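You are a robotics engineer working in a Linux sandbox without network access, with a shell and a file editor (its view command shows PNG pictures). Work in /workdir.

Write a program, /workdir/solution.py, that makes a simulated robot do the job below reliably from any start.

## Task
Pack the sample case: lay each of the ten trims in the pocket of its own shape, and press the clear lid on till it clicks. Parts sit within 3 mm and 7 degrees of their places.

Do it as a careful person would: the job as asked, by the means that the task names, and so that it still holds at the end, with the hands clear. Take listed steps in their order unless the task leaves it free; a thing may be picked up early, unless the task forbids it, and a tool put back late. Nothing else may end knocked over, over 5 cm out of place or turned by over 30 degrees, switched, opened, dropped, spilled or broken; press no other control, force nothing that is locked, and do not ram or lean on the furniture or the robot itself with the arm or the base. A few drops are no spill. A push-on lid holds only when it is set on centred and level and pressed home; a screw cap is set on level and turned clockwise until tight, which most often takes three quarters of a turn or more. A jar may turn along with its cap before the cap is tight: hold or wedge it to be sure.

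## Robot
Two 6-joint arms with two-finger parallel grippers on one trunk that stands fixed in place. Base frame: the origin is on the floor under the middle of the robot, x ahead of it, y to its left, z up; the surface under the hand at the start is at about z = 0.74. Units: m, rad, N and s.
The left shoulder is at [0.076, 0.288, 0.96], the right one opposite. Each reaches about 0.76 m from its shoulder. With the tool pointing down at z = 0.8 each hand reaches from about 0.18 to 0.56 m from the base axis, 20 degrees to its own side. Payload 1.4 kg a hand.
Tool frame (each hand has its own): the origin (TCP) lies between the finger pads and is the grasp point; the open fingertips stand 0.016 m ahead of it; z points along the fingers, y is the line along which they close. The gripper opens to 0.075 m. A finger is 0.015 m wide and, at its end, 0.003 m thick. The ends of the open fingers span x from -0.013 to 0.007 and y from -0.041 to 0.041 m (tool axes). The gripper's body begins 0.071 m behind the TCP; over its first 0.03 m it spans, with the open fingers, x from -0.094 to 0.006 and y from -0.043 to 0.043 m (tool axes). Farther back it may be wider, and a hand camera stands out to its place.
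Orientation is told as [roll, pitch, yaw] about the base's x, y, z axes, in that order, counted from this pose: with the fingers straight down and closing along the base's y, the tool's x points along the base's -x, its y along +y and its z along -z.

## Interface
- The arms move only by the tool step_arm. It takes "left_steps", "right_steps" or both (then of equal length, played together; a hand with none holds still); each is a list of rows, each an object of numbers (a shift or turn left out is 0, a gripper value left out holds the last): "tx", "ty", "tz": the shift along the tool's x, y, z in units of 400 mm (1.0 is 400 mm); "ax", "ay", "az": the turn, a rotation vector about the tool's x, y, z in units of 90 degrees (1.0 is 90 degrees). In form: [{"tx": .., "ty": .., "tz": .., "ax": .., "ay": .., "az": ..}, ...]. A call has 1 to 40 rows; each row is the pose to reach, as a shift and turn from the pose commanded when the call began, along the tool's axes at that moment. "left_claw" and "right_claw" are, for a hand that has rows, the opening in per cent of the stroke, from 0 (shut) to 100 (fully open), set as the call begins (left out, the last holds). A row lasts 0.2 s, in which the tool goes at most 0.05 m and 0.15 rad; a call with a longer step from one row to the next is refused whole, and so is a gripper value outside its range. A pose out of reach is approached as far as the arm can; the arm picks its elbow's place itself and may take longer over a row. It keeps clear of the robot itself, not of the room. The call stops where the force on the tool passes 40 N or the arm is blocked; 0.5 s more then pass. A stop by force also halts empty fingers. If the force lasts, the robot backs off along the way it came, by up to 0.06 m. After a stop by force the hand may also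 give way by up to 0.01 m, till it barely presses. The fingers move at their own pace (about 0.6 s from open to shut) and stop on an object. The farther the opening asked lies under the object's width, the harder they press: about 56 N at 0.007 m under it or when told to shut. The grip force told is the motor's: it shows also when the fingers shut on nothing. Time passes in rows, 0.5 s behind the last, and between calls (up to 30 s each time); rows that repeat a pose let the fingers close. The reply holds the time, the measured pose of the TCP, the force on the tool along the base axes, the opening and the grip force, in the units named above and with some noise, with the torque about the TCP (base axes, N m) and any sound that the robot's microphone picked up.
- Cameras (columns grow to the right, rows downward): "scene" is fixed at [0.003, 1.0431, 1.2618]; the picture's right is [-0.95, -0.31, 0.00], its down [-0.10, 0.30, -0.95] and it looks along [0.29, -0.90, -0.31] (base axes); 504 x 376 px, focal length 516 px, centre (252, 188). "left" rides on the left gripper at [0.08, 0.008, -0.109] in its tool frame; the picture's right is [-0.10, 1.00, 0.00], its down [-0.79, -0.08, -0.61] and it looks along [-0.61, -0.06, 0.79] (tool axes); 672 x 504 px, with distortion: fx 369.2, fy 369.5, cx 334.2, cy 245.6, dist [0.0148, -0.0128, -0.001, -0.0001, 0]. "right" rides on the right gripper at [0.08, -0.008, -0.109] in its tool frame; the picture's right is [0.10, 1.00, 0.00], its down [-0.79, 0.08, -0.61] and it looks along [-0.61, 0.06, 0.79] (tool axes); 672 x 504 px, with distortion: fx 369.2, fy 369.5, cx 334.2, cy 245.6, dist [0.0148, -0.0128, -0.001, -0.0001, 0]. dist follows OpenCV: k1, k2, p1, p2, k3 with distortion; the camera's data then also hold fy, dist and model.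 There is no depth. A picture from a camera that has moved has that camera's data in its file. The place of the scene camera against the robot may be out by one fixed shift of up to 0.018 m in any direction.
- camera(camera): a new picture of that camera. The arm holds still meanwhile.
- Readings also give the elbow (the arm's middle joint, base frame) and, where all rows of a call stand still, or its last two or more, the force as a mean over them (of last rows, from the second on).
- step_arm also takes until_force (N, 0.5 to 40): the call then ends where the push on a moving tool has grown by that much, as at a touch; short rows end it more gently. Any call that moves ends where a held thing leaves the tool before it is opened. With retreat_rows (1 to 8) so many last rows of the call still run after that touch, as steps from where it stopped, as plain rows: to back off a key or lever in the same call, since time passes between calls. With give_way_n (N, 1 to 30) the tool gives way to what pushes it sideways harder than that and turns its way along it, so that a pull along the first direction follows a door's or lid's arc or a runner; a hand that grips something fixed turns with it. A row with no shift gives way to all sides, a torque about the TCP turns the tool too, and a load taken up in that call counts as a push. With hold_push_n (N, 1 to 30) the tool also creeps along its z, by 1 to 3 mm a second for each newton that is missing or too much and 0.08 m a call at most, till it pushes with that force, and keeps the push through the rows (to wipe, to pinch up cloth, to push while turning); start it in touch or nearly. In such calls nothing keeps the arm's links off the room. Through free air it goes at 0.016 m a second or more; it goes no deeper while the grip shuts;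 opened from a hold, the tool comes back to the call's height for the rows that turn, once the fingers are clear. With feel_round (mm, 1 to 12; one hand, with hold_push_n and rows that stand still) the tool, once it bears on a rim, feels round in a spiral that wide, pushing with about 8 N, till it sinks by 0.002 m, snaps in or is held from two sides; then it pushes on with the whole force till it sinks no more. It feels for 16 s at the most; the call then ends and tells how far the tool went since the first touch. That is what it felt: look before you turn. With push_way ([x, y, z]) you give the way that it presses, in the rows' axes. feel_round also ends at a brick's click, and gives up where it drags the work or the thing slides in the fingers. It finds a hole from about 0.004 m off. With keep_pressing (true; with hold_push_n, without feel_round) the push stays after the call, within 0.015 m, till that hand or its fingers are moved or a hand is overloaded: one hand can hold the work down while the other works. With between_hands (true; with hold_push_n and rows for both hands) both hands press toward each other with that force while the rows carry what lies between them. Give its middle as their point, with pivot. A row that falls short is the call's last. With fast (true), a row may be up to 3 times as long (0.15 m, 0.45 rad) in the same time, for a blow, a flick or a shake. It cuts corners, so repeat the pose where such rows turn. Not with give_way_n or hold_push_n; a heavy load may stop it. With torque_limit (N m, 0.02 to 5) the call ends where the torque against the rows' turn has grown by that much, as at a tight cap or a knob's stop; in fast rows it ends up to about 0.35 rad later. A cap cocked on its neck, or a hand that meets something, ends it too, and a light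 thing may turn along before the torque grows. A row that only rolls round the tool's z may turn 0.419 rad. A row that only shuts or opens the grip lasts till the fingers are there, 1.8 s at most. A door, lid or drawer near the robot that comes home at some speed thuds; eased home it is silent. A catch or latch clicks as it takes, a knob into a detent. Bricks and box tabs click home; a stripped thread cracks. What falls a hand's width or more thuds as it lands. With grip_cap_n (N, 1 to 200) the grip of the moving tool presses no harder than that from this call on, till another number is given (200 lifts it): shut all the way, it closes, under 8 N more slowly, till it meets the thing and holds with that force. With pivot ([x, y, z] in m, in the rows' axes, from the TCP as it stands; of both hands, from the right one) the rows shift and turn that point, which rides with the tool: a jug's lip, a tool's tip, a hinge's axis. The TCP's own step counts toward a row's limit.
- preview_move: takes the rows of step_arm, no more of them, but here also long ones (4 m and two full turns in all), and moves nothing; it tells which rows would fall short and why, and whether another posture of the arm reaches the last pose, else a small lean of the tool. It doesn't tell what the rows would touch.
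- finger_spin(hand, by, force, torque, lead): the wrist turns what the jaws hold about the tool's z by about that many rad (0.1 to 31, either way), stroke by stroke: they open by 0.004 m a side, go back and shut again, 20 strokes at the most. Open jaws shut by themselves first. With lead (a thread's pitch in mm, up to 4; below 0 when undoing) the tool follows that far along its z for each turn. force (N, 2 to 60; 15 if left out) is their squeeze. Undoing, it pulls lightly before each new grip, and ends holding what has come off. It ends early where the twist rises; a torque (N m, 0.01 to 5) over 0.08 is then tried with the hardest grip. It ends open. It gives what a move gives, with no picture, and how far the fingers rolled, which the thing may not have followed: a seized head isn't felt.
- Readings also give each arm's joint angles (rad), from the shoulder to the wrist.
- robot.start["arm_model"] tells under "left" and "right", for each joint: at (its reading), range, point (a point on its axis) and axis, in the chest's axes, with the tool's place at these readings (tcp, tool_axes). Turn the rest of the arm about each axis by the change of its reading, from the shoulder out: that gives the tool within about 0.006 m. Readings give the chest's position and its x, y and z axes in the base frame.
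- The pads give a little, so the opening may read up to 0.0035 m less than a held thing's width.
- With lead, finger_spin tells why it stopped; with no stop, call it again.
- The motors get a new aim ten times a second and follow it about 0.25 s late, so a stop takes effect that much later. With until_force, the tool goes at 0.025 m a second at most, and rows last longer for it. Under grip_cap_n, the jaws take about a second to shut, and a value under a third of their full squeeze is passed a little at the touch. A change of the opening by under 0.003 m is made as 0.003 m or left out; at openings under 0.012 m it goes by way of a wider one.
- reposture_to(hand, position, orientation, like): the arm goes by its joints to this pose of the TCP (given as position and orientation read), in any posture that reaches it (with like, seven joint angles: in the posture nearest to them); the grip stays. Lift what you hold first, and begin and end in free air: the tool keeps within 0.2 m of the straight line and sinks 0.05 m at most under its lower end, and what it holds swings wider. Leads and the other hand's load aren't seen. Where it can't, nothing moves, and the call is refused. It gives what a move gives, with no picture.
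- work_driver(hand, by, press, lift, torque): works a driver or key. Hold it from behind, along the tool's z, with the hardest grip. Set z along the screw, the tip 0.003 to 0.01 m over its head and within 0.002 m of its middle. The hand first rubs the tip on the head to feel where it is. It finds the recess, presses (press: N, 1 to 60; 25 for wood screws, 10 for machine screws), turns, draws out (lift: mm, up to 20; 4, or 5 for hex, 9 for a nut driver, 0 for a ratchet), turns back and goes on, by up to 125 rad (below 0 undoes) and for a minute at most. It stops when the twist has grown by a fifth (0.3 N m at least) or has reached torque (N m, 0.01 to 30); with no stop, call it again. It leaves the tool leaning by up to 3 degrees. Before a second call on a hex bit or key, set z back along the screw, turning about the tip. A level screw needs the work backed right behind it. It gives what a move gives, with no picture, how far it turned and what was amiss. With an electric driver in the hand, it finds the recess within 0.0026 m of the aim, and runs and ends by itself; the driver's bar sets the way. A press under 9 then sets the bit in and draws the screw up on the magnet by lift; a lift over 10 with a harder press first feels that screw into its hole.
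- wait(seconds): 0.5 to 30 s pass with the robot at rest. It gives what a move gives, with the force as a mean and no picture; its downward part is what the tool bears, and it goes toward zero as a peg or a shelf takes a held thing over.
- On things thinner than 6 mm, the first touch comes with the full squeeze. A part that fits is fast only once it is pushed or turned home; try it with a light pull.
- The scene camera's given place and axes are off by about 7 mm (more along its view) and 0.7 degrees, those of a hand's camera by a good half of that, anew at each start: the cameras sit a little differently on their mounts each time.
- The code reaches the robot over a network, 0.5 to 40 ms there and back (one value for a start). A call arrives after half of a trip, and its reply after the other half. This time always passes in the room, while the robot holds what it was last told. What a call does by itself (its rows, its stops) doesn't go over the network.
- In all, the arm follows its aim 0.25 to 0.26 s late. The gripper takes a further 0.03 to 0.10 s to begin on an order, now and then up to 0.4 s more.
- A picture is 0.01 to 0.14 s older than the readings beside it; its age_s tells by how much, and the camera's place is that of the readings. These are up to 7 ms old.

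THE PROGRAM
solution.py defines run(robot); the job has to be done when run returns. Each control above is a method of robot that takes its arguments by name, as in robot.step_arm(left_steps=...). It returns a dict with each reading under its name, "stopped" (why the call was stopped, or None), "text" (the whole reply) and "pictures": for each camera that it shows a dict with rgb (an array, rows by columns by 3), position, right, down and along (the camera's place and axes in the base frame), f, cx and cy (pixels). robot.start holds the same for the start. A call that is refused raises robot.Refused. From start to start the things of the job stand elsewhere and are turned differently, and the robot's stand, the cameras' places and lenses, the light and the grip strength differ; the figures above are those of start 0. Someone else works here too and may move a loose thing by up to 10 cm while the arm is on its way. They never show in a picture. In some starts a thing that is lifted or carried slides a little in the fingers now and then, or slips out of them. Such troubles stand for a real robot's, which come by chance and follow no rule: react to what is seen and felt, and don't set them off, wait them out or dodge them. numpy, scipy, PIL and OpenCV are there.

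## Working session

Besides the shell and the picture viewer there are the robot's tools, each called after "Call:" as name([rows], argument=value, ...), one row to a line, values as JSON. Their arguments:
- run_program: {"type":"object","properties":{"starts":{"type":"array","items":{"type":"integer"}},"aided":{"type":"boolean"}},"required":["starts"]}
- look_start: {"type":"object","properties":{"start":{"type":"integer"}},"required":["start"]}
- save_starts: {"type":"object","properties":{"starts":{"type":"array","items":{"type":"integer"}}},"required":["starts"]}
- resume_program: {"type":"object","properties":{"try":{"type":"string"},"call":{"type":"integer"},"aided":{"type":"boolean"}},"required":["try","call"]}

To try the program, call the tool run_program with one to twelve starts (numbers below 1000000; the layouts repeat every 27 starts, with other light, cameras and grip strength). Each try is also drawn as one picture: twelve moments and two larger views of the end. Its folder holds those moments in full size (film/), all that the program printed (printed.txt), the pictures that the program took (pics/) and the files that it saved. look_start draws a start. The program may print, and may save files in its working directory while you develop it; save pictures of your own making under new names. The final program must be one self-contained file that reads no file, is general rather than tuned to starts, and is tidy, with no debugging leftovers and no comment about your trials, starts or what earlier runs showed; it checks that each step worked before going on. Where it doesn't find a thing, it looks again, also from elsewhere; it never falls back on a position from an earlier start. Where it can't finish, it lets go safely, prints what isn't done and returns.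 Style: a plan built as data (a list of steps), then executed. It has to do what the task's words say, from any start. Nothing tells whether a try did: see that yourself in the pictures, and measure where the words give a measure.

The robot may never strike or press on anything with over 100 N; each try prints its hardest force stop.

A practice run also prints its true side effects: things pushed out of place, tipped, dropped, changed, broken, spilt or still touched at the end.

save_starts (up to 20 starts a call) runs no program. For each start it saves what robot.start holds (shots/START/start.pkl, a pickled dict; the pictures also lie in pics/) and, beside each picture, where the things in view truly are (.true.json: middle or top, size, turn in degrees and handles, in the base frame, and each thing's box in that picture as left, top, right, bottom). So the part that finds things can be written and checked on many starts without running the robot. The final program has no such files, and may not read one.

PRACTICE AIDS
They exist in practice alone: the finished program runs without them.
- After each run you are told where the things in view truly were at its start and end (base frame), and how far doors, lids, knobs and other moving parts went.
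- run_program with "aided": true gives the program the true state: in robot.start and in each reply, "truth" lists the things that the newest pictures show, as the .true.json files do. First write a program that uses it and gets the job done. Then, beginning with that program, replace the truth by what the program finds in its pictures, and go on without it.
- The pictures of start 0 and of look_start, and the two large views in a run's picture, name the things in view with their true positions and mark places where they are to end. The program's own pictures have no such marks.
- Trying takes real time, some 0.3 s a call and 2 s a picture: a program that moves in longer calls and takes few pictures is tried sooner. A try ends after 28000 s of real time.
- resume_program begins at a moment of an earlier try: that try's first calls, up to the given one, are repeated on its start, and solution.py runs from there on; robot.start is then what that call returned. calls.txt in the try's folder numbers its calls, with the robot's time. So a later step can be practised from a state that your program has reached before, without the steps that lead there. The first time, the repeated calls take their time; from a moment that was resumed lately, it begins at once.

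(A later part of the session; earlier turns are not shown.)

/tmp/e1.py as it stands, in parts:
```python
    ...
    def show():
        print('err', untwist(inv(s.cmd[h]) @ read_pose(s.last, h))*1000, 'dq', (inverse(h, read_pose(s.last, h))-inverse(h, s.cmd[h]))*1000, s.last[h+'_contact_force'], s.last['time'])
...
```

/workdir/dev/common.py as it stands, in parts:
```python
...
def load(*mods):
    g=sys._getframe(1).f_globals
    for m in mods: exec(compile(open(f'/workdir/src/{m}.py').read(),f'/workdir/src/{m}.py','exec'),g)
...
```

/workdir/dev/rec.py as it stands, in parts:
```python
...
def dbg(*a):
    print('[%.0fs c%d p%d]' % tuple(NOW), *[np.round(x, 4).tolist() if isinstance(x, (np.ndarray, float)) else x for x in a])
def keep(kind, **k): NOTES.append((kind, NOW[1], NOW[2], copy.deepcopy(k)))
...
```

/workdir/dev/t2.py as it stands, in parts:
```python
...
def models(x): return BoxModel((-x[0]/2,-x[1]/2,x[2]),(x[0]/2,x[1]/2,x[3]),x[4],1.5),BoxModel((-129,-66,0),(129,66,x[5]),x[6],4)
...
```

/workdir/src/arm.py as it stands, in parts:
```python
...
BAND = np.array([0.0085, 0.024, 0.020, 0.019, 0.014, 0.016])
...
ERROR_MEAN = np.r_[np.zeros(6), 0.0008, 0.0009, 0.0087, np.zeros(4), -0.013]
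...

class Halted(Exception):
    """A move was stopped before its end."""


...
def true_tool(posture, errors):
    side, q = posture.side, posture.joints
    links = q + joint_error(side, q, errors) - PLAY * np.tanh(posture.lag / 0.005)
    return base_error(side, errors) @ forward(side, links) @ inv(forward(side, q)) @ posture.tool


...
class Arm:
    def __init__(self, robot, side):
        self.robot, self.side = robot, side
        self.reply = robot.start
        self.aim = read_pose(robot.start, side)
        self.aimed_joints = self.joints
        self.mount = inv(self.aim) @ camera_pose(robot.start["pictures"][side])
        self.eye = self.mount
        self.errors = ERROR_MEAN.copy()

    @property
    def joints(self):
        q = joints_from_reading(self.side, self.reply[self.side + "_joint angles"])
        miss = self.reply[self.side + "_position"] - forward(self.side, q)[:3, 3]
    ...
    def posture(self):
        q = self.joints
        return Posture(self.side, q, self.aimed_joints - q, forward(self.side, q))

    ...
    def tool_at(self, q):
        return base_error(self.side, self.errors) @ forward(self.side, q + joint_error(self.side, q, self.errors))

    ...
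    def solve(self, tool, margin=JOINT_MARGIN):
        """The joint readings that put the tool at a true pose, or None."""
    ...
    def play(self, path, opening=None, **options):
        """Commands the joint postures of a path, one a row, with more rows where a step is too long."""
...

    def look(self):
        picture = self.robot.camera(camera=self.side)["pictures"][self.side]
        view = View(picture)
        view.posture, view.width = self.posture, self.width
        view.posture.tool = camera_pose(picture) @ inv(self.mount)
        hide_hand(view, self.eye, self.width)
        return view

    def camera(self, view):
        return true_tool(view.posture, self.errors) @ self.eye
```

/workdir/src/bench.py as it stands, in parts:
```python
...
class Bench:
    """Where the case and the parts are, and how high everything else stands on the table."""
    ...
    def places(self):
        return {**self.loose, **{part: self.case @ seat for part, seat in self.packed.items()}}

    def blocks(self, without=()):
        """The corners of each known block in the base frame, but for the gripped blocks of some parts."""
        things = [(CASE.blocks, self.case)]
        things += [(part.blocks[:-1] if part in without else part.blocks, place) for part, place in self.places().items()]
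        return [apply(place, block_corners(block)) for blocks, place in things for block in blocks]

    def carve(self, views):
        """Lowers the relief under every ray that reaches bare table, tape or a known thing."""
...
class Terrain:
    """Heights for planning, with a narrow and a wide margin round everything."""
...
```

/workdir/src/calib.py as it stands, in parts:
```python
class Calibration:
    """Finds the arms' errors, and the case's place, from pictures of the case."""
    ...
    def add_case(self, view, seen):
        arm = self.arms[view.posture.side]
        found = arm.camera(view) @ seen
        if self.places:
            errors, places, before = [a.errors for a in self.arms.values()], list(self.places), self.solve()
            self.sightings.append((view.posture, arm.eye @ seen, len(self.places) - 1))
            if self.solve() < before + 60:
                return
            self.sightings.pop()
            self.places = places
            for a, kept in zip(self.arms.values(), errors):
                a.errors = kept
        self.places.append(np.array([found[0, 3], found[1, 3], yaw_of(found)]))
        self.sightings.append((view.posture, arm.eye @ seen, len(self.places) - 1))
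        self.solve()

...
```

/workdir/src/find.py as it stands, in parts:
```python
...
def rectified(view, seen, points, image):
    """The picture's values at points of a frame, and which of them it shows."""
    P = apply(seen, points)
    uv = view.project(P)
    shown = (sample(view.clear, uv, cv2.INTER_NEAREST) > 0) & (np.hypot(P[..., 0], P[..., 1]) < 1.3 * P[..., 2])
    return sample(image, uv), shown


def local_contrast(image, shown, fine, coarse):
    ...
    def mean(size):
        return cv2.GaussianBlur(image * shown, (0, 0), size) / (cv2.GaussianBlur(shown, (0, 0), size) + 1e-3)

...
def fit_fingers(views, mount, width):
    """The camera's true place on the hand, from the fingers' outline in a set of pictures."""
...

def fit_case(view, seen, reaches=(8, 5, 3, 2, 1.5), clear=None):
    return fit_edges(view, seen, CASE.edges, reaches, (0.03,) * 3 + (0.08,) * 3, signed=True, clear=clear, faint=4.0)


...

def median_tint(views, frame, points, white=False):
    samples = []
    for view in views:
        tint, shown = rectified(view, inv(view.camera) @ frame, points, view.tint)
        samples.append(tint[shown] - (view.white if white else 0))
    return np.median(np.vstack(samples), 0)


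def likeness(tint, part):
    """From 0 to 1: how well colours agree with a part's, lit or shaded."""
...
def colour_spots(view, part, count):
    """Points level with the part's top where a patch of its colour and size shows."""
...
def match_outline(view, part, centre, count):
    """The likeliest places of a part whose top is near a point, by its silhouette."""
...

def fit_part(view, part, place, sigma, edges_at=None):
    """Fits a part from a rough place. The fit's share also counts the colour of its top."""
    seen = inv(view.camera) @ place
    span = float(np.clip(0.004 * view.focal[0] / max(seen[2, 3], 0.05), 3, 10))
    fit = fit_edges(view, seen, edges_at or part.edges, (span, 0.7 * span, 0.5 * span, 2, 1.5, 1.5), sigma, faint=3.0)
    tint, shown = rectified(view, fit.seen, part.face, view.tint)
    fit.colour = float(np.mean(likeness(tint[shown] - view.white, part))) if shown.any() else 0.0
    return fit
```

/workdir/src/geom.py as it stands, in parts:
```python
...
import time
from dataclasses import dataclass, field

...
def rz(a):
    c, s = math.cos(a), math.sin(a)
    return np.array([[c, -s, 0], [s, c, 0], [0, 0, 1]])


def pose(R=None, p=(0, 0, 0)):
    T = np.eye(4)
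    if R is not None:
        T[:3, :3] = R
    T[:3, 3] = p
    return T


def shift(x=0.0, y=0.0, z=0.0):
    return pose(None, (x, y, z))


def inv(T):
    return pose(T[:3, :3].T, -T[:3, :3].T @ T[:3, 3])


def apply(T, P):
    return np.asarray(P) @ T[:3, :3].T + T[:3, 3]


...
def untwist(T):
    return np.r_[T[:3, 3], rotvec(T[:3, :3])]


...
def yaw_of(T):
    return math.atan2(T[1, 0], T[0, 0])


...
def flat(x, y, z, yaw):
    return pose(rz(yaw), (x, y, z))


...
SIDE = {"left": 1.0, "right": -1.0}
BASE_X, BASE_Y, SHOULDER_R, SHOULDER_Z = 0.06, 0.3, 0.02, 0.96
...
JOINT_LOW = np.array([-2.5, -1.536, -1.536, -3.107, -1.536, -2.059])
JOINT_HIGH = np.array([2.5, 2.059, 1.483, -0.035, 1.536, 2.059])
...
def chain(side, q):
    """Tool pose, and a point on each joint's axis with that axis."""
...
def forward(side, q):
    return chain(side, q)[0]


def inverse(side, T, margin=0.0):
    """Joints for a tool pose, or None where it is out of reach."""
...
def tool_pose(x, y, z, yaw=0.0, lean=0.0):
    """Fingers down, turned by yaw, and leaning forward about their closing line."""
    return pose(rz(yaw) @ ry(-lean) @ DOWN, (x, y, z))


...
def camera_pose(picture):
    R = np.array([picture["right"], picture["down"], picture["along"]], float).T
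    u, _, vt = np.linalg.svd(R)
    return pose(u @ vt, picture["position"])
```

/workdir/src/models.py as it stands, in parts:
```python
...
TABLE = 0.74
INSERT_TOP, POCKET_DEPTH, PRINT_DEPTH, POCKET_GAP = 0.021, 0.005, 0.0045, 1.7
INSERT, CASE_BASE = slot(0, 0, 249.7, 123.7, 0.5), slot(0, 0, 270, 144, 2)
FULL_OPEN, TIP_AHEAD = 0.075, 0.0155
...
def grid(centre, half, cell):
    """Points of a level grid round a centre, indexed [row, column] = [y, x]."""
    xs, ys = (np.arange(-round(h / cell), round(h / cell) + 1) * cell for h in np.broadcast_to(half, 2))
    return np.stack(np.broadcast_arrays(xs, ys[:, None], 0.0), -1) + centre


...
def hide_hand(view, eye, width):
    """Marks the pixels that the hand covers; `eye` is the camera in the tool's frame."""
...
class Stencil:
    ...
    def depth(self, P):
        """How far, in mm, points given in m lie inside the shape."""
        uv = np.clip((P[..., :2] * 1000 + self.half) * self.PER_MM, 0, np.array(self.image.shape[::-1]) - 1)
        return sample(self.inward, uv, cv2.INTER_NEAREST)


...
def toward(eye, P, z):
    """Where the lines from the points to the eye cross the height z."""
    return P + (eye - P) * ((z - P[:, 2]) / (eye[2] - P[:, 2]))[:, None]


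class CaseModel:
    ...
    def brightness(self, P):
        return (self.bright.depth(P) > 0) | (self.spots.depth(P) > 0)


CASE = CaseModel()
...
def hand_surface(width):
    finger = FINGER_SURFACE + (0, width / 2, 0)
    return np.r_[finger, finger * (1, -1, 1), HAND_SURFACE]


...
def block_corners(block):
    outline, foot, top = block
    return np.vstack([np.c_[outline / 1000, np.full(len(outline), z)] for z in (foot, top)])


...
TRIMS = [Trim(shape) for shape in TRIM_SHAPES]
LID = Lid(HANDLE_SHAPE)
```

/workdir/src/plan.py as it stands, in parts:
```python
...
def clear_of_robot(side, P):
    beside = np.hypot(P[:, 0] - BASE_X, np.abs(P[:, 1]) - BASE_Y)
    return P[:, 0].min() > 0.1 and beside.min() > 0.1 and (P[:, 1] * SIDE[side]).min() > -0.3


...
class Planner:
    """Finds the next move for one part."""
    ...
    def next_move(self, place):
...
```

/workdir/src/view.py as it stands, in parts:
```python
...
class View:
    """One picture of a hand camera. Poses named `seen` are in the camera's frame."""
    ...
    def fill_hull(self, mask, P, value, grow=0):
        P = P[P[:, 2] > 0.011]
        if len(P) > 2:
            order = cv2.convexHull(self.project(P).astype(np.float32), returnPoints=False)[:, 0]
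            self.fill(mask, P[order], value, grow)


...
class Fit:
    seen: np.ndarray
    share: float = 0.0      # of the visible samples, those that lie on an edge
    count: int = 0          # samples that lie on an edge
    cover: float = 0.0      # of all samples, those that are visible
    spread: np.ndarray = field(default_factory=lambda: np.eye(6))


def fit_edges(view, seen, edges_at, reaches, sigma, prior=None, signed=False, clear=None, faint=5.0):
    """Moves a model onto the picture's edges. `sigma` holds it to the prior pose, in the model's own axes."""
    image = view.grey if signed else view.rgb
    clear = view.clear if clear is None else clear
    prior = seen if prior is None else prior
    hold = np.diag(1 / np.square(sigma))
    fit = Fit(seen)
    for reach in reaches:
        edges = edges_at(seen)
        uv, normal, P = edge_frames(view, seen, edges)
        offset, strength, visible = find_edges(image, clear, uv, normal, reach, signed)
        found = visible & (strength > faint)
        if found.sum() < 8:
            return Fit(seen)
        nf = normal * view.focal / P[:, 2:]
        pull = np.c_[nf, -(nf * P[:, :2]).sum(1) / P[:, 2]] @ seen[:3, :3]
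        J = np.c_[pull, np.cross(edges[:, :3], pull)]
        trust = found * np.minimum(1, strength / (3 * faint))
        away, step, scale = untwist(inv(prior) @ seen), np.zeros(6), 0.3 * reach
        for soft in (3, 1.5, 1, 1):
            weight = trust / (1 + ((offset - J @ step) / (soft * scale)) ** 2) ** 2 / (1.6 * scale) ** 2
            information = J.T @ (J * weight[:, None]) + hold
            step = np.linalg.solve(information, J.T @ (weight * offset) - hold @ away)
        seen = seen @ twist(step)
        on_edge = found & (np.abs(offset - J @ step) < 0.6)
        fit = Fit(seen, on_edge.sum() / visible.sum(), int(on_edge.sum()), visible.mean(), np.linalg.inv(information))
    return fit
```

```bash
cd /workdir
cat > src/motion.py <<'EOF'

# --------------------------------------------------------------------- motion

PARK = np.array([0.8, -0.1, 0.0, -0.3, 0.0, 0.0])


def raised(side, q, rise):
    """The posture turned about the shoulder so that the hand is higher, and as level as before."""
    points = chain(side, q)[1]
    turn = math.atan2(rise, np.hypot(*(points[3] - points[1])[:2]))
    return np.clip(q + turn * np.array([0, -1, 0, 1, 0, 0]), JOINT_LOW + 0.03, JOINT_HIGH - 0.03)


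def travel(arm, goal, heights, load=np.zeros((0, 3)), opening=None, rest=2):
    """Goes to a posture by the joints, high enough over the heights, with a load's points in the tool's frame."""
    body = np.r_[hand_surface(max(arm.width, opening or 0)), load]
    start = arm.joints
    ends = np.array([arm.tool_at(q) for q in (start, goal)])
    steps = 2 + int(np.linalg.norm(np.diff([apply(T, body) for T in ends], axis=0), axis=2).max() / 0.025)
    line = np.linspace(start, goal, steps)
    rises = []
    for q in line:
        P = apply(arm.tool_at(q), body)
        rises.append(max(0.0, float(np.max(heights(P) + TABLE + 0.022 - P[:, 2]))))
    path = [raised(arm.side, q, max(rises[max(i - 1, 0):i + 2])) for i, q in enumerate(line)]
    arm.play(path + [goal] * (1 + rest), opening)


class Landing:
    """Brings the tool straight down to a pose. Friction leaves every joint behind its command, so each
    one is first set sliding the same way every time, and the lag that is left is learned and made up for."""
    MIDDLE, TOP, RUN_UP = 0.014, 0.03, 0.028

    def __init__(self, arm, goal):
        self.arm = arm
        self.way = np.where(self.joints(goal) >= self.joints(goal, 0.02), 1.0, -1.0)
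        self.lag = self.way * BAND

    def joints(self, tool, rise=0.0):
        q = self.arm.solve(shift(z=rise) @ tool, 0.03)
        if q is None:
            raise Setback("a pose is out of reach")
        return q

    def leave(self, rise=TOP):
        here = self.arm.tool
        self.arm.play([self.joints(here, rise * part) - self.lag * (np.abs(self.joints(here, rise) - self.arm.joints) > 0.015)
                       for part in (0.25, 0.5, 1.0, 1.0)])

    def go(self, goal, learn=True, **options):
        end, middle, top = (self.joints(goal, rise) for rise in (0, self.MIDDLE, self.TOP))
        top = middle - self.way * np.maximum(np.abs(middle - top), self.RUN_UP)
        rows = [middle - self.lag * (np.abs(end - middle) > 0.01), top - self.lag, top - self.lag]
        rows += [q + self.lag for q in (*np.linspace(top, middle, 6), *np.linspace(middle, end, 6)[1:], end, end, end)]
        self.arm.play([np.clip(q, JOINT_LOW + 0.005, JOINT_HIGH - 0.005) for q in rows], **options)
        if learn:
            self.lag = self.arm.posture.lag
        miss = self.arm.tool[:3, 3] - goal[:3, 3]
        dbg('  landed', np.round(miss * 1e3, 1), 'dq', np.round((self.arm.joints - end) * 1e3), 'lag', np.round(self.arm.posture.lag * 1e3))
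        return miss
EOF
python - <<'EOF'
p='/workdir/src/arm.py';s=open(p).read()
s=s.replace('''class Halted(Exception):
    """A move was stopped before its end."""
''','''class Setback(Exception):
    """Something did not go as planned; the step looks again and goes on from there."""


class Halted(Setback):
    """A move was stopped before its end."""
''')
s=s.replace('''        self.errors = ERROR_MEAN.copy()

    @property
    def joints''','''        self.errors = ERROR_MEAN.copy()
        self.white = None

    @property
    def joints''')
a=s.index("    def look(self)")
s=s[:a]+'''    def look(self):
        picture = self.robot.camera(camera=self.side)["pictures"][self.side]
        view = View(picture)
        view.posture, view.width = self.posture, self.width
        view.posture.tool = camera_pose(picture) @ inv(self.mount)
        return self.place_view(view)

    def place_view(self, view):
        """Gives a picture the camera's pose, colour balance and blind area as they are known by now."""
        view.camera, view.white = true_tool(view.posture, self.errors) @ self.eye, self.white
        view.clear[:] = 1
        hide_hand(view, self.eye, view.width)
        return view
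'''
open(p,'w').write(s)
p='/workdir/src/calib.py';s=open(p).read()
s=s.replace("found = arm.camera(view) @ seen","found = arm.place_view(view).camera @ seen")
open(p,'w').write(s)
p='/workdir/src/view.py';s=open(p).read()
s=s.replace('''    spread: np.ndarray = field(default_factory=lambda: np.eye(6))
''','''    score: float = 0.0      # for parts: edges, cover and colour in one number, up to 1
''')
s=s.replace(", visible.mean(), np.linalg.inv(information))",", visible.mean())")
open(p,'w').write(s)
p='/workdir/src/geom.py';s=open(p).read()
s=s.replace("import dataclass, field","import dataclass")
open(p,'w').write(s)

p='/workdir/src/find.py';s=open(p).read()
a=s.index("def fit_case");b=s.index("def median_tint")
s=s[:a]+'''def masked(view, things):
    """A copy of a view that is blind where these parts, each with its pose in the camera's frame, stand."""
    view = copy.copy(view)
    view.clear = view.clear.copy()
    for part, seen in things:
        view.fill_hull(view.clear, apply(seen, block_corners(part.blocks[-1])), 0, 2)
    return view


def fit_case(view, seen, packed, sigma=(0.03,) * 3 + (0.08,) * 3):
    """Fits the case from a rough pose, leaving out what the packed trims hide."""
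    prior, span = seen, float(np.clip(0.005 * view.focal[0] / max(seen[2, 3], 0.05), 6, 12))
    for reaches in ((span, 0.75 * span, 0.5 * span), (3, 2, 1.5)):
        shown = masked(view, [(part, seen @ seat) for part, seat in packed.items()])
        fit = fit_edges(shown, seen, CASE.edges, reaches, sigma, prior, signed=True, faint=4.0)
        seen = fit.seen
    return fit


def search_case(view, centre, half, yaws, packed, cell=0.003):
    """Best fit of the case among the places where its pattern of pockets matches the picture."""
    image = np.log(cv2.GaussianBlur(view.grey, (0, 0), 1) + 10)
    tile = grid((0, 0, 0), (0.145, 0.145), cell)
    matches = []
    for rise in (-0.02, 0.0, 0.02):
        points = grid((*centre, TABLE + INSERT_TOP + rise), np.add(half, 0.145), cell)
        contrast = np.clip(local_contrast(*rectified(view, inv(view.camera), points, image), 0.7, 3), -0.25, 0.25)
        for yaw in yaws:
            local = tile @ rz(yaw)
            within = (np.abs(local[..., 0]) < 0.13) & (np.abs(local[..., 1]) < 0.067)
            pattern = local_contrast(CASE.brightness(local).astype(np.float32), within, 0.8, 3)
            _, score, _, (u, v) = cv2.minMaxLoc(cv2.matchTemplate(contrast, pattern, cv2.TM_CCORR))
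            matches.append((score, flat(*points[v + len(tile) // 2, u + len(tile) // 2], yaw)))
    matches.sort(key=lambda match: -match[0])
    return max((fit_case(view, inv(view.camera) @ place, packed) for _, place in matches[:4]), key=lambda fit: fit.count)


'''+s[b:]
a=s.index("def fit_part")
s=s[:a]+'''def fit_part(view, part, place, sigma, edges_at=None):
    """Fits a part from a rough place in the base frame."""
    seen = inv(view.camera) @ place
    span = float(np.clip(0.004 * view.focal[0] / max(seen[2, 3], 0.05), 3, 10))
    fit = fit_edges(view, seen, edges_at or part.edges, (span, 0.7 * span, 0.5 * span, 2, 1.5, 1.5), sigma, faint=3.0)
    tint, shown = rectified(view, fit.seen, part.face, view.tint)
    colour = np.mean(likeness(tint[shown] - view.white, part)) if shown.any() else 0.0
    fit.score = fit.share * min(1.0, colour / 0.6)
    return fit


def in_view(view, part, place):
    """The share of a part's top that a picture would show."""
    return rectified(view, inv(view.camera) @ place, part.face, view.clear)[1].mean()


def search_part(view, part, tops, sigma):
    """Fits of a part whose top is near each of these points, the best first."""
    fits = [max((fit_part(view, part, place, sigma) for place in match_outline(view, part, top, 3)),
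                key=lambda fit: fit.score) for top in tops]
    return sorted(fits, key=lambda fit: -fit.score)
'''
open(p,'w').write(s)
EOF
cat > src/job.py <<'EOF'

# -------------------------------------------------------------------- the job

# Where the left hand looks from to survey the table: x, y, yaw and lean; the right hand mirrors it.
SURVEY = [(0.24, 0.40, 0.0, 0.0), (0.36, 0.38, 0.0, 0.05), (0.47, 0.36, 0.0, 0.2), (0.46, 0.28, 0.1, 0.45),
          (0.50, 0.10, 0.0, 0.45), (0.44, 0.10, 0.0, 0.15), (0.32, 0.10, 0.0, 0.0), (0.22, 0.08, 0.0, 0.0)]
EVERY_YAW = np.radians(np.arange(0, 360, 6))
# How far a thing is expected to be from where it was thought: along and about its x, y and z.
LYING, ASKEW = (0.004, 0.004, 0.0015, 0.01, 0.01, 0.15), (0.004, 0.004, 0.004, 0.15, 0.15, 0.15)
HELD, CASE_NEAR = (0.003, 0.003, 0.0015, 0.04, 0.04, 0.1), (0.004, 0.004, 0.0015, 0.006, 0.006, 0.02)


def viewpoint(target, yaw, lean, distance):
    """The tool pose from which the hand's camera sees a point well clear of the fingers."""
    R = tool_pose(0, 0, 0, yaw, lean)
    return shift(*(target - apply(R, np.array([0.08, 0, -0.109]) + distance * np.array([-0.39, 0, 0.92])))) @ R


def levelled(T, z):
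    return flat(T[0, 3], T[1, 3], z, yaw_of(T))


def apart(A, B, radius):
    """The most by which points within a radius differ between two poses."""
    step = untwist(inv(A) @ B)
    return np.linalg.norm(step[:3]) + radius * np.linalg.norm(step[3:])


class Job:
    def __init__(self, robot):
        self.arms = {side: Arm(robot, side) for side in SIDE}
        self.bench = Bench()
        self.busy = set(self.arms.values())

    # ---- moving about

    def heights(self, without=()):
        if self.bench.case is None or not self.bench.corners:
            return lambda P: 0.11
        terrain = Terrain(self.bench, without)
        return lambda P: terrain.heights(P)[:, 3]

    def park(self, arm):
        travel(arm, PARK * (SIDE[arm.side], 1, 1, 1, 1, 1), self.heights(), rest=0)
        self.busy.discard(arm)

    def go(self, arm, q, load=np.zeros((0, 3)), opening=None):
        for other in self.busy - {arm}:
            self.park(other)
        self.busy.add(arm)
        travel(arm, q, self.heights(), load, opening)

    def viewpoints(self, arm, target, count, distances=(0.25, 0.32)):
        """Postures, as unlike each other as can be, from which an arm's camera sees a point."""
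        radial = math.atan2(target[1] - BASE_Y * SIDE[arm.side], target[0] - BASE_X)
        heights, options = self.heights(), []
        for turn, lean, distance in itertools.product(np.linspace(-1.7, 1.7, 7), (-0.15, 0.15, 0.45), distances):
            tool = viewpoint(target, radial + turn, lean, distance)
            q, P = arm.solve(tool, 0.15), apply(tool, hand_surface(FULL_OPEN))
            if q is not None and clear_of_robot(arm.side, P) and np.all(P[:, 2] > TABLE + heights(P) + 0.005):
                options.append(q)
        chosen = [arm.joints]
        for _ in range(min(count, len(options))):
            chosen.append(max(options, key=lambda q: min(np.linalg.norm((q - c) * (2, 2, 2, 1, 1.5, 0.7)) for c in chosen)))
        return sorted(chosen[1:], key=lambda q: q[5])

    # ---- looking

    def survey(self):
        """Looks over the table with each hand, and learns the arms' errors from the pictures of the case."""
        calibration, views = Calibration(self.arms), []

        def note_case(view, centre, half):
            fit = search_case(view, centre, half, EVERY_YAW, {})
            if fit.share > 0.75 and fit.count > 450:
                calibration.add_case(view, fit.seen)
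                return True
            return False

        for side, arm in self.arms.items():
            own = []
            for x, y, yaw, lean in SURVEY:
                self.go(arm, inverse(side, tool_pose(x, y * SIDE[side], 0.92, yaw * SIDE[side], lean)), opening=FULL_OPEN)
                own.append(arm.look())
            arm.eye = fit_fingers(own, arm.mount, arm.width)[0]
            showing = [view for view in own if note_case(arm.place_view(view), (0.38, 0.04), (0.22, 0.3))]
            if not calibration.places:
                raise Setback("the case was not seen")
            for q in self.viewpoints(arm, calibration.case[:3, 3], 5):
                self.go(arm, q)
                own.append(arm.look())
                if note_case(own[-1], calibration.case[:2, 3], (0.12, 0.12)):
                    showing.append(own[-1])
            points = grid((0, 0, 0), (0.12, 0.06), 0.002).reshape(-1, 3)
            arm.white = median_tint(map(arm.place_view, showing[-4:]), calibration.case, points[CASE.bright.depth(points) > 2])
            views += own
        dbg('calibrated', len(calibration.sightings), round(calibration.solve()), len(calibration.places), [np.round(a.errors * 1e3) for a in self.arms.values()])
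        self.bench.case = calibration.case
        views = [self.arms[view.posture.side].place_view(view) for view in views]
        self.find(TRIMS + [LID], views, 0.65)
        self.bench.carve(views)
        self.bench.corners = self.bench.blocks()
        keep('bench', relief=self.bench.relief)

    def tops(self, view, part, count):
        """Where the part's top would be for each patch of its colour, on the table, the case or the lid."""
        bench, eye = self.bench, view.camera[:3, 3]
        supports = [(bench.case, INSERT, 0.0)]
        if LID in bench.loose and part is not LID:
            supports.append((bench.loose[LID], LID.PLATE, LID.TOP))
        tops = []
        for spot in colour_spots(view, part, count):
            for place, outline, level in supports:
                top = toward(eye, spot[None], place[2, 3] + level + part.height)[0]
                if np.all(np.abs(apply(inv(place), top)[:2]) < outline.max(0) / 1000):
                    tops.append(top)
            tops.append(spot)
        return tops

    def find(self, parts, views, least):
        """Searches pictures for parts. The surest sightings are taken first, and no two may share a place."""
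        sightings = []
        for part in parts:
            for view in views:
                for fit in search_part(view, part, self.tops(view, part, 2), LYING):
                    score = fit.score * min(1.0, fit.cover / (0.5 if part is LID else 0.85))
                    if score > least:
                        sightings.append((score - 0.3 * np.linalg.norm(fit.seen[:3, 3]), part, view.camera @ fit.seen))
        found = set()
        for score, part, place in sorted(sightings, key=lambda sighting: -sighting[0]):
            others = [other for thing, other in self.bench.places().items() if thing is not part and thing is not LID]
            if part not in found and all(np.linalg.norm((place - other)[:3, 3]) > 0.012 for other in others):
                found.add(part)
                self.bench.loose[part] = place
                dbg('found', part.name, score, place[:3, 3], round(math.degrees(yaw_of(place))))
        return found

    def refit_case(self, view, held=()):
        """The case's pose as this picture shows it; it is searched for if it is not where it was."""
        bench = self.bench
        view = masked(view, held)
        fit = fit_case(view, inv(view.camera) @ bench.case, bench.packed, CASE_NEAR)
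        dbg('  case', round(fit.share, 2), fit.count, np.round(untwist(inv(bench.case) @ view.camera @ fit.seen) * 1e3, 1))
        if fit.share < 0.6 or fit.count < 90:
            fit = search_case(view, bench.case[:2, 3], (0.13, 0.13), EVERY_YAW, bench.packed)
            if fit.share < 0.7 or fit.count < 150:
                raise Setback("the case is not where it was")
        case = view.camera @ fit.seen
        bench.case = levelled(case, TABLE + INSERT_TOP)
        return case

    def refit(self, view, part, place):
        """A lying part's pose as this picture shows it."""
        fits = [fit_part(view, part, place, LYING)]
        fits += search_part(view, part, [apply(place, (0, 0, part.height))], LYING)
        fit = max(fits, key=lambda fit: fit.score + 0.02 * (fit is fits[0]))
        dbg('  refit', part.name, round(fit.score, 2), round(fit.cover, 2), np.round(untwist(inv(place) @ view.camera @ fit.seen) * 1e3, 1))
        if fit.score < 0.5:
            self.bench.loose.pop(part, None)
            self.find([part], [view], 0.7)
            raise Setback(f"the {part.name} is not where it was")
        found = view.camera @ fit.seen
        turns = [found @ pose(rz(math.radians(turn))) for turn in part.shape.turns]
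        if len(turns) > 2:
            return found @ pose(rz(yaw_of(inv(found) @ place)))
        return min(turns, key=lambda turned: apart(turned, place, 1.0))

    def refit_held(self, view, arm, part, held):
        """The held part's pose in the tool's frame as this picture shows it."""
        tool = view.camera @ inv(arm.eye)
        fit = fit_part(view, part, tool @ held, HELD)
        dbg('  held', round(fit.score, 2), round(fit.cover, 2), np.round(untwist(inv(held) @ arm.eye @ fit.seen) * 1e3, 1))
        if fit.score < 0.55:
            fits = [fit] + search_part(view, part, [apply(tool @ held, (0, 0, part.height))], ASKEW)
            fit = max(fits, key=lambda fit: fit.score)
            dbg('  held again', round(fit.score, 2), round(fit.cover, 2), np.round(untwist(inv(held) @ arm.eye @ fit.seen) * 1e3, 1))
        return arm.eye @ fit.seen

    # ---- handling

    def take(self, part, hold):
        """Grips a part and lifts it a little; gives its pose in the tool's frame."""
        arm, bench, planned = hold.arm, self.bench, self.bench.loose[part]
        landing = Landing(arm, planned @ hold.tool)
        self.go(arm, raised(arm.side, landing.joints(planned @ hold.tool), 0.075), opening=FULL_OPEN)
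        place = bench.loose[part] = self.refit(arm.look(), part, planned)
        if apart(place, planned, part.radius) > 0.008:
            raise Setback(f"the {part.name} has moved")
        hover = part.height - hold.grip.middle[2] + 0.008
        landing.go(shift(z=hover) @ place @ hold.tool, opening=hold.grip.opening)
        place = bench.loose[part] = self.refit(arm.look(), part, place)
        for _ in range(3):
            miss = landing.go(place @ hold.tool)
            if abs(miss[2]) < 0.0017 and np.linalg.norm(miss) < 0.003:
                break
        held = inv(arm.tool) @ place
        arm.play([arm.aimed_joints], 0.0)
        dbg('  gripped', arm.width, hold.grip.width, arm.reply[arm.side + '_grasp_force'])
        if not -0.008 < arm.width - hold.grip.width < 0.005:
            arm.play([arm.aimed_joints], hold.grip.opening)
            landing.leave()
            raise Setback(f"the {part.name} was not gripped")
        del bench.loose[part]
        landing.leave()
        held[1, 3] -= apply(held, hold.grip.middle)[1]
        return held

    def put(self, part, move, held):
        arm, bench, grip = move.hold.arm, self.bench, move.hold.grip
        target = bench.case @ move.seat if move.place is None else move.place
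        landing = Landing(arm, target @ inv(held))
        self.go(arm, raised(arm.side, landing.joints(target @ inv(held)), 0.06), apply(held, part.rim))

        def sight():
            nonlocal held, target
            view = arm.look()
            held = self.refit_held(view, arm, part, held)
            if move.place is None:
                target = self.refit_case(view, [(part, inv(arm.eye) @ held)]) @ move.seat
            return inv(target) @ view.camera @ inv(arm.eye) @ held

        sight()
        landing.go(shift(z=0.015) @ target @ inv(held))
        for attempt in range(4):
            sight()
            tips = apply(inv(held), hand_surface(arm.width))[:, 2].min()
            rise = 0.0005 if move.place is not None else np.clip(POCKET_DEPTH + 0.0003 - tips, 0.0005, 0.006)
            landing.go(shift(z=rise) @ target @ inv(held), learn=False)
            if move.place is not None:
                break
            off = sight()
            slack = CASE.pockets.depth(apply(move.seat @ off, part.rim)).min()
            dbg('  over seat', np.round(untwist(off) * 1e3, 1), 'tips', round(tips * 1e3, 1), 'slack', float(slack))
            if slack > 0.3 or off[2, 3] < 0.003:
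                break
            landing.go(shift(z=0.015) @ target @ inv(held))
        arm.play([arm.aimed_joints], arm.width + 0.009)
        landing.leave(0.04)
        arm.play([arm.aimed_joints], FULL_OPEN)
        view = arm.look()
        if move.place is not None:
            bench.loose[part] = move.place
            bench.loose[part] = self.refit(view, part, move.place)
            return
        bench.packed[part] = move.seat
        case = self.refit_case(view)
        fit = fit_part(view, part, case @ move.seat, (0.002, 0.002, 0.003, 0.1, 0.1, 0.1), lambda _: part.top)
        off = inv(case @ move.seat) @ view.camera @ fit.seen
        dbg('  seated', round(fit.score, 2), np.round(untwist(off) * 1e3, 1))
        bench.packed[part] = move.seat @ off

    def pack(self, part):
        bench = self.bench
        for _ in range(4):
            if part in bench.packed or part not in bench.loose:
                break
            move = Planner(bench, self.arms.values(), part).next_move(bench.loose[part])
            if move is None:
                dbg('no move for', part.name)
                break
            dbg('MOVE', part.name, move.hold.arm.side, round(math.degrees(move.hold.lean)), round(math.degrees(move.hold.grip.turn)), 'relay' if move.seat is None else 'direct', move.cost)
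            try:
                self.put(part, move, self.take(part, move.hold))
            except Setback as setback:
                dbg('SETBACK', setback)


def run(robot):
    job = Job(robot)
    job.survey()
    reach = lambda part: min(np.hypot(job.bench.loose[part][0, 3] - BASE_X, job.bench.loose[part][1, 3] - y) for y in (BASE_Y, -BASE_Y))
    for part in sorted([part for part in TRIMS if part in job.bench.loose], key=reach):
        job.pack(part)
    for arm in list(job.busy):
        job.park(arm)
EOF
cat > dev/build.sh <<'EOF'
#!/bin/sh
cd /workdir/src
cat geom.py shapes.py view.py models.py find.py arm.py calib.py bench.py plan.py motion.py job.py "$@" ../dev/rec.py > ../solution.py
python -m py_compile ../solution.py && echo built
EOF
dev/build.sh && python - <<'EOF'
import sys;sys.path.append('/workdir/dev')
from common import *
load('shapes','view','models','find','arm','calib','bench','plan','motion')
print(forward('left',PARK)[:3,3], apply(forward('left',PARK),hand_surface(.075)).min(0),apply(forward('left',PARK),hand_surface(.075)).max(0))
EOF
```

```text
built
[0.258 0.504 1.068] [0.145 0.388 1.052] [0.337 0.583 1.284]
```

Call:
run_program(starts=[0,8], aided=true)

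```text
start 0: the program ran to its end; ended at 512 s after 229 calls; force stops 0; side effects: none; picture: runs/012_start0/film.png
truly, at the start (base frame, m): sample case middle [0.33, -0.01, 0.75], turned -90.0 degrees; strap buckle middle [0.515, 0.177, 0.746], turned 119.0 degrees; round ring middle [0.385, -0.207, 0.745], turned 162.0 degrees; wedge cord lock middle [0.29, -0.184, 0.746], turned 99.0 degrees; strap slider middle [0.602, 0.2, 0.745], turned -86.0 degrees; triangle ring middle [0.314, -0.24, 0.745], turned -133.0 degrees; oval cord lock middle [0.587, 0.124, 0.746], turned 111.0 degrees; strap hook middle [0.495, -0.252, 0.745], turned 153.0 degrees; half-round ring middle [0.634, -0.012, 0.745], turned -41.0 degrees; ladder lock middle [0.616, -0.229, 0.745], turned -61.0 degrees; bell cord end middle [0.219, 0.065, 0.747], turned -86.0 degrees; sample case lid middle [0.484, -0.016, 0.764], turned -90.0 degrees; drum hood middle [0.285, -0.337, 0.75], turned -90.0 degrees; baffle ring middle [0.38, -0.36, 0.749], turned -90.0 degrees; separator drum middle [0.471, -0.358, 0.776], turned -140.0 degrees; blue toggle button middle [0.324, 0.301, 0.759], turned -90.0 degrees
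truly, at the end (base frame, m): sample case middle [0.33, -0.01, 0.75], turned -90.0 degrees; strap buckle middle [0.361, 0.091, 0.762], turned -90.0 degrees; round ring middle [0.36, 0.039, 0.761], turned -111.0 degrees; wedge cord lock middle [0.361, -0.01, 0.764], turned -87.0 degrees; strap slider middle [0.602, 0.2, 0.745], turned -86.0 degrees; triangle ring middle [0.362, -0.114, 0.765], turned -89.0 degrees; oval cord lock middle [0.299, 0.09, 0.762], turned 95.0 degrees; strap hook middle [0.298, 0.04, 0.761], turned -88.0 degrees; half-round ring middle [0.298, -0.012, 0.763], turned -89.0 degrees; ladder lock middle [0.616, -0.229, 0.745], turned -61.0 degrees; bell cord end middle [0.213, 0.146, 0.747], turned -99.0 degrees; sample case lid middle [0.484, -0.016, 0.764], turned -90.0 degrees; toggle spring middle [0.28, 0.436, 0.753], turned -90.0 degrees; spring holder middle [0.28, 0.49, 0.744], turned -90.0 degrees; rotor middle [0.258, -0.501, 0.747], turned -70.0 degrees; small thumb nut middle [0.258, -0.565, 0.747], turned -90.0 degrees
 [-3.4, 1.8, 0.7, 2.8, 4.9, -2.7]
[442s c196 p77]   landed [-0.5, -1.9, 2.5] dq [1.0, -11.0, 15.0, -3.0, -3.0, -5.0] lag [8.0, 35.0, 5.0, -16.0, -11.0, -11.0]
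[442s c197 p78]   refit half-round ring 0.75 1.0 [-0.8, 2.6, -1.2, -1.3, 4.6, -1.0]
[446s c198 p78]   landed [1.0, -3.0, -0.1] dq [-3.0, 5.0, -7.0, 7.0, 3.0, 3.0] lag [10.0, 30.0, 12.0, -23.0, -14.0, -14.0]
[451s c199 p78]   landed [1.6, 0.5, 2.0] dq [2.0, -1.0, 1.0, -8.0, 1.0, 2.0] lag [8.0, 31.0, 11.0, -15.0, -15.0, -16.0]
[455s c200 p78]   landed [0.5, -1.6, 0.2] dq [1.0, -0.0, 3.0, -2.0, -4.0, -7.0] lag [8.0, 31.0, 9.0, -14.0, -12.0, -9.0]
[456s c201 p78]   gripped 0.0326 0.034 56.0
[461s c204 p79]   held 0.74 0.84 [-0.8, 2.3, 0.2, 12.1, -1.7, 20.3]
[465s c205 p79]   landed [-3.7, -1.7, -3.4] dq [2.0, 4.0, 6.0, 4.0, -4.0, -6.0] lag [7.0, 20.0, 14.0, -23.0, -10.0, -10.0]
[465s c206 p80]   held 0.71 0.83 [0.2, -0.4, 0.1, 0.5, -3.6, -8.1]
[469s c207 p80]   landed [1.6, -1.4, 1.8] dq [-2.0, -2.0, -1.0, -1.0, 4.0, 7.0] lag [9.0, 21.0, 15.0, -22.0, -14.0, -17.0]
[472s c211 p81]   refit half-round ring 0.61 1.0 [2.9, -3.8, -1.4, 1.6, 0.6, 12.2]
[472s c211 p81] MOVE half-round ring right 0 90 direct 0.0001
[478s c213 p82]   refit half-round ring 0.91 1.0 [-1.2, -1.5, -1.5, 0.5, 5.3, -6.1]
[482s c214 p82]   landed [-0.0, -2.5, 0.0] dq [-2.0, -4.0, 11.0, -9.0, 4.0, -3.0] lag [11.0, 28.0, 9.0, -10.0, 10.0, -13.0]
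[482s c215 p83]   refit half-round ring 0.76 1.0 [-0.4, -0.1, -0.0, -3.9, 9.7, 5.5]
[486s c216 p83]   landed [-0.7, -0.3, 0.6] dq [4.0, 2.0, -2.0, 5.0, -1.0, -3.0] lag [7.0, 27.0, 11.0, -15.0, 11.0, -10.0]
[488s c217 p83]   gripped 0.0266 0.028 56.8
[493s c220 p84]   held 0.73 0.81 [-1.4, -0.5, -0.3, -3.8, 24.8, -1.4]
[493s c220 p84]   case 0.88 649 [0.6, -2.3, -0.1, 1.2, 3.7, -1.1]
[497s c221 p84]   landed [-0.4, -1.9, -1.7] dq [1.0, 1.0, 9.0, -8.0, 3.0, -4.0] lag [8.0, 23.0, 11.0, -11.0, 11.0, -12.0]
[497s c222 p85]   held 0.84 0.81 [0.5, 0.2, 0.1, 7.9, -31.5, -3.2]
[497s c222 p85]   case 0.85 512 [0.0, 0.7, -0.1, -0.8, 4.9, -1.1]
[501s c223 p85]   landed [0.8, -2.0, 1.2] dq [0.0, -3.0, 4.0, 2.0, -2.0, -1.0] lag [8.0, 26.0, 7.0, -13.0, 13.0, -11.0]
[501s c224 p86]   held 0.74 0.81 [-0.7, -0.2, -0.6, -10.1, 20.9, -2.8]
[501s c224 p86]   case 0.86 483 [-0.4, 0.0, -0.3, -0.4, 5.1, 0.2]
[501s c224 p86]   over seat [2.4, 0.4, 1.8, -7.9, 17.4, -5.3] tips 4.1 slack -0.8
[505s c228 p87]   case 0.94 530 [0.9, -0.5, -0.2, -0.9, 1.2, -0.9]
[505s c228 p87]   seated 0.78 [1.4, -1.1, 0.6, -17.6, -112.6, 10.5]

start 8: the program ran to its end; ended at 300 s after 136 calls; force stops 0; side effects: none; picture: runs/012_start8/film.png
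truly, at the start (base frame, m): sample case middle [0.28, 0.04, 0.75], turned -90.0 degrees; strap buckle middle [0.427, 0.289, 0.746], turned -42.0 degrees; round ring middle [0.408, -0.206, 0.745], turned -10.0 degrees; wedge cord lock middle [0.567, -0.227, 0.746], turned 161.0 degrees; strap slider middle [0.264, 0.221, 0.745], turned -99.0 degrees; triangle ring middle [0.277, -0.155, 0.745], turned 44.0 degrees; oval cord lock middle [0.338, 0.273, 0.746], turned -32.0 degrees; strap hook middle [0.203, -0.157, 0.745], turned 43.0 degrees; half-round ring middle [0.201, 0.232, 0.745], turned 128.0 degrees; ladder lock middle [0.485, -0.111, 0.745], turned 111.0 degrees; bell cord end middle [0.542, 0.046, 0.747], turned 19.0 degrees; sample case lid middle [0.441, 0.079, 0.764], turned -91.0 degrees; blue toggle button middle [0.274, 0.351, 0.759], turned -90.0 degrees; red toggle button middle [0.226, 0.351, 0.759], turned -90.0 degrees; drum hood middle [0.235, -0.287, 0.75], turned -90.0 degrees; baffle ring middle [0.33, -0.31, 0.749], turned -90.0 degrees
truly, at the end (base frame, m): sample case middle [0.28, 0.04, 0.75], turned -90.0 degrees; strap buckle middle [0.427, 0.289, 0.746], turned -42.0 degrees; round ring middle [0.31, 0.09, 0.761], turned 58.0 degrees; wedge cord lock middle [0.567, -0.227, 0.746], turned 161.0 degrees; strap slider middle [0.264, 0.221, 0.745], turned -99.0 degrees; triangle ring middle [0.277, -0.155, 0.745], turned 44.0 degrees; oval cord lock middle [0.338, 0.273, 0.746], turned -32.0 degrees; strap hook middle [0.203, -0.157, 0.745], turned 43.0 degrees; half-round ring middle [0.201, 0.232, 0.745], turned 128.0 degrees; ladder lock middle [0.251, -0.012, 0.764], turned -91.0 degrees; bell cord end middle [0.542,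 0.046, 0.747], turned 19.0 degrees; sample case lid middle [0.441, 0.079, 0.764], turned -91.0 degrees; separator base middle [0.345, -0.505, 0.779], turned -90.0 degrees; small thumb nut middle [0.208, -0.515, 0.747], turned -90.0 degrees; rotor middle [0.208, -0.451, 0.747], turned -70.0 degrees; floor disc middle [0.202, -0.373, 0.745], turned -90.0 degrees
  held 0.61 0.83 [0.3, 0.1, -0.4, -23.9, 8.7, 6.7]
[229s c102 p40]   case 0.91 832 [-0.1, 0.1, 0.0, 2.9, -2.2, 0.2]
[229s c102 p40]   over seat [-1.0, -3.0, 2.9, -24.4, 6.9, 5.6] tips 2.7 slack -1.4
[232s c106 p41]   case 0.96 1245 [0.2, 0.9, 0.4, 6.1, -3.1, -0.6]
[232s c106 p41]   seated 0.69 [0.3, 0.2, 1.3, -44.8, -39.8, -21.4]
[232s c106 p41] MOVE strap buckle left 0 0 direct 0.0001
[241s c109 p42]   refit strap buckle 0.0 0.0 [-0.0, -0.0, -0.0, 0.0, 0.0, 0.0]
[241s c109 p42] SETBACK the strap buckle is not where it was
[241s c109 p42] MOVE ladder lock right 0 90 direct 0.3001
[248s c112 p43]   refit ladder lock 0.82 1.0 [-0.4, -0.7, -0.6, -9.4, 6.5, 2.3]
[253s c113 p43]   landed [0.7, 0.3, 0.1] dq [4.0, 1.0, -0.0, -3.0, -1.0, -5.0] lag [5.0, 23.0, 20.0, -16.0, 15.0, -11.0]
[253s c114 p44]   refit ladder lock 0.67 1.0 [-0.2, 1.1, 0.3, -1.6, 3.8, -0.4]
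[257s c115 p44]   landed [0.8, -1.4, 0.3] dq [-0.0, -0.0, 2.0, -4.0, 0.0, -1.0] lag [5.0, 23.0, 18.0, -12.0, 14.0, -10.0]
[258s c116 p44]   gripped 0.0387 0.04 56.3
[269s c120 p45]   held 0.76 0.85 [0.1, -0.3, -0.2, -19.1, 10.6, 4.9]
[269s c120 p45]   case 0.94 893 [-0.8, -1.4, -0.3, 0.5, 0.5, -0.0]
[273s c121 p45]   landed [0.1, -1.7, -2.3] dq [1.0, 5.0, 5.0, -7.0, 2.0, -3.0] lag [8.0, 19.0, 15.0, -12.0, 12.0, -13.0]
[273s c122 p46]   held 0.67 0.87 [-0.1, 0.1, -0.2, 4.4, -3.9, -1.1]
[273s c122 p46]   case 0.92 705 [-0.4, -0.5, 0.0, -0.8, 0.1, 1.1]
[277s c123 p46]   landed [1.0, -0.6, 2.0] dq [-0.0, -1.0, -4.0, 8.0, 2.0, 0.0] lag [8.0, 20.0, 18.0, -20.0, 10.0, -13.0]
[277s c124 p47]   held 0.64 0.86 [-0.2, 0.1, -0.2, 5.1, 1.3, -4.0]
[277s c124 p47]   case 0.9 650 [0.0, -0.1, -0.0, -1.0, 1.1, 0.3]
[277s c124 p47]   over seat [1.5, 0.6, 3.0, 4.4, -3.4, -6.9] tips 3.9 slack 0.2
[280s c128 p48]   case 0.92 881 [1.5, 1.7, -0.3, 0.6, -1.0, -4.5]
[280s c128 p48]   seated 0.73 [2.2, 0.6, 2.2, 17.7, -111.0, -7.7]
[280s c128 p48] MOVE wedge cord lock right 35 90 direct 1.619
[288s c130 p49]   refit wedge cord lock 0.8 1.0 [-1.3, 0.6, 0.2, -1.9, 6.1, 9.3]
[292s c131 p49]   landed [0.7, 0.1, 1.1] dq [2.0, 0.0, -2.0, 1.0, 2.0, -3.0] lag [7.0, 24.0, 22.0, -20.0, -16.0, -13.0]
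[292s c132 p50]   refit wedge cord lock 0.34 1.0 [-0.6, -0.1, -0.2, 1.6, -16.4, -6.5]
[292s c132 p50] SETBACK the wedge cord lock is not where it was
[292s c132 p50] MOVE bell cord end left 20 90 direct 1.2835
[300s c135 p51]   refit bell cord end 0.0 0.0 [0.0, 0.0, 0.0, 0.0, 0.0, 0.0]
[300s c135 p51] SETBACK the bell cord end is not where it was
```

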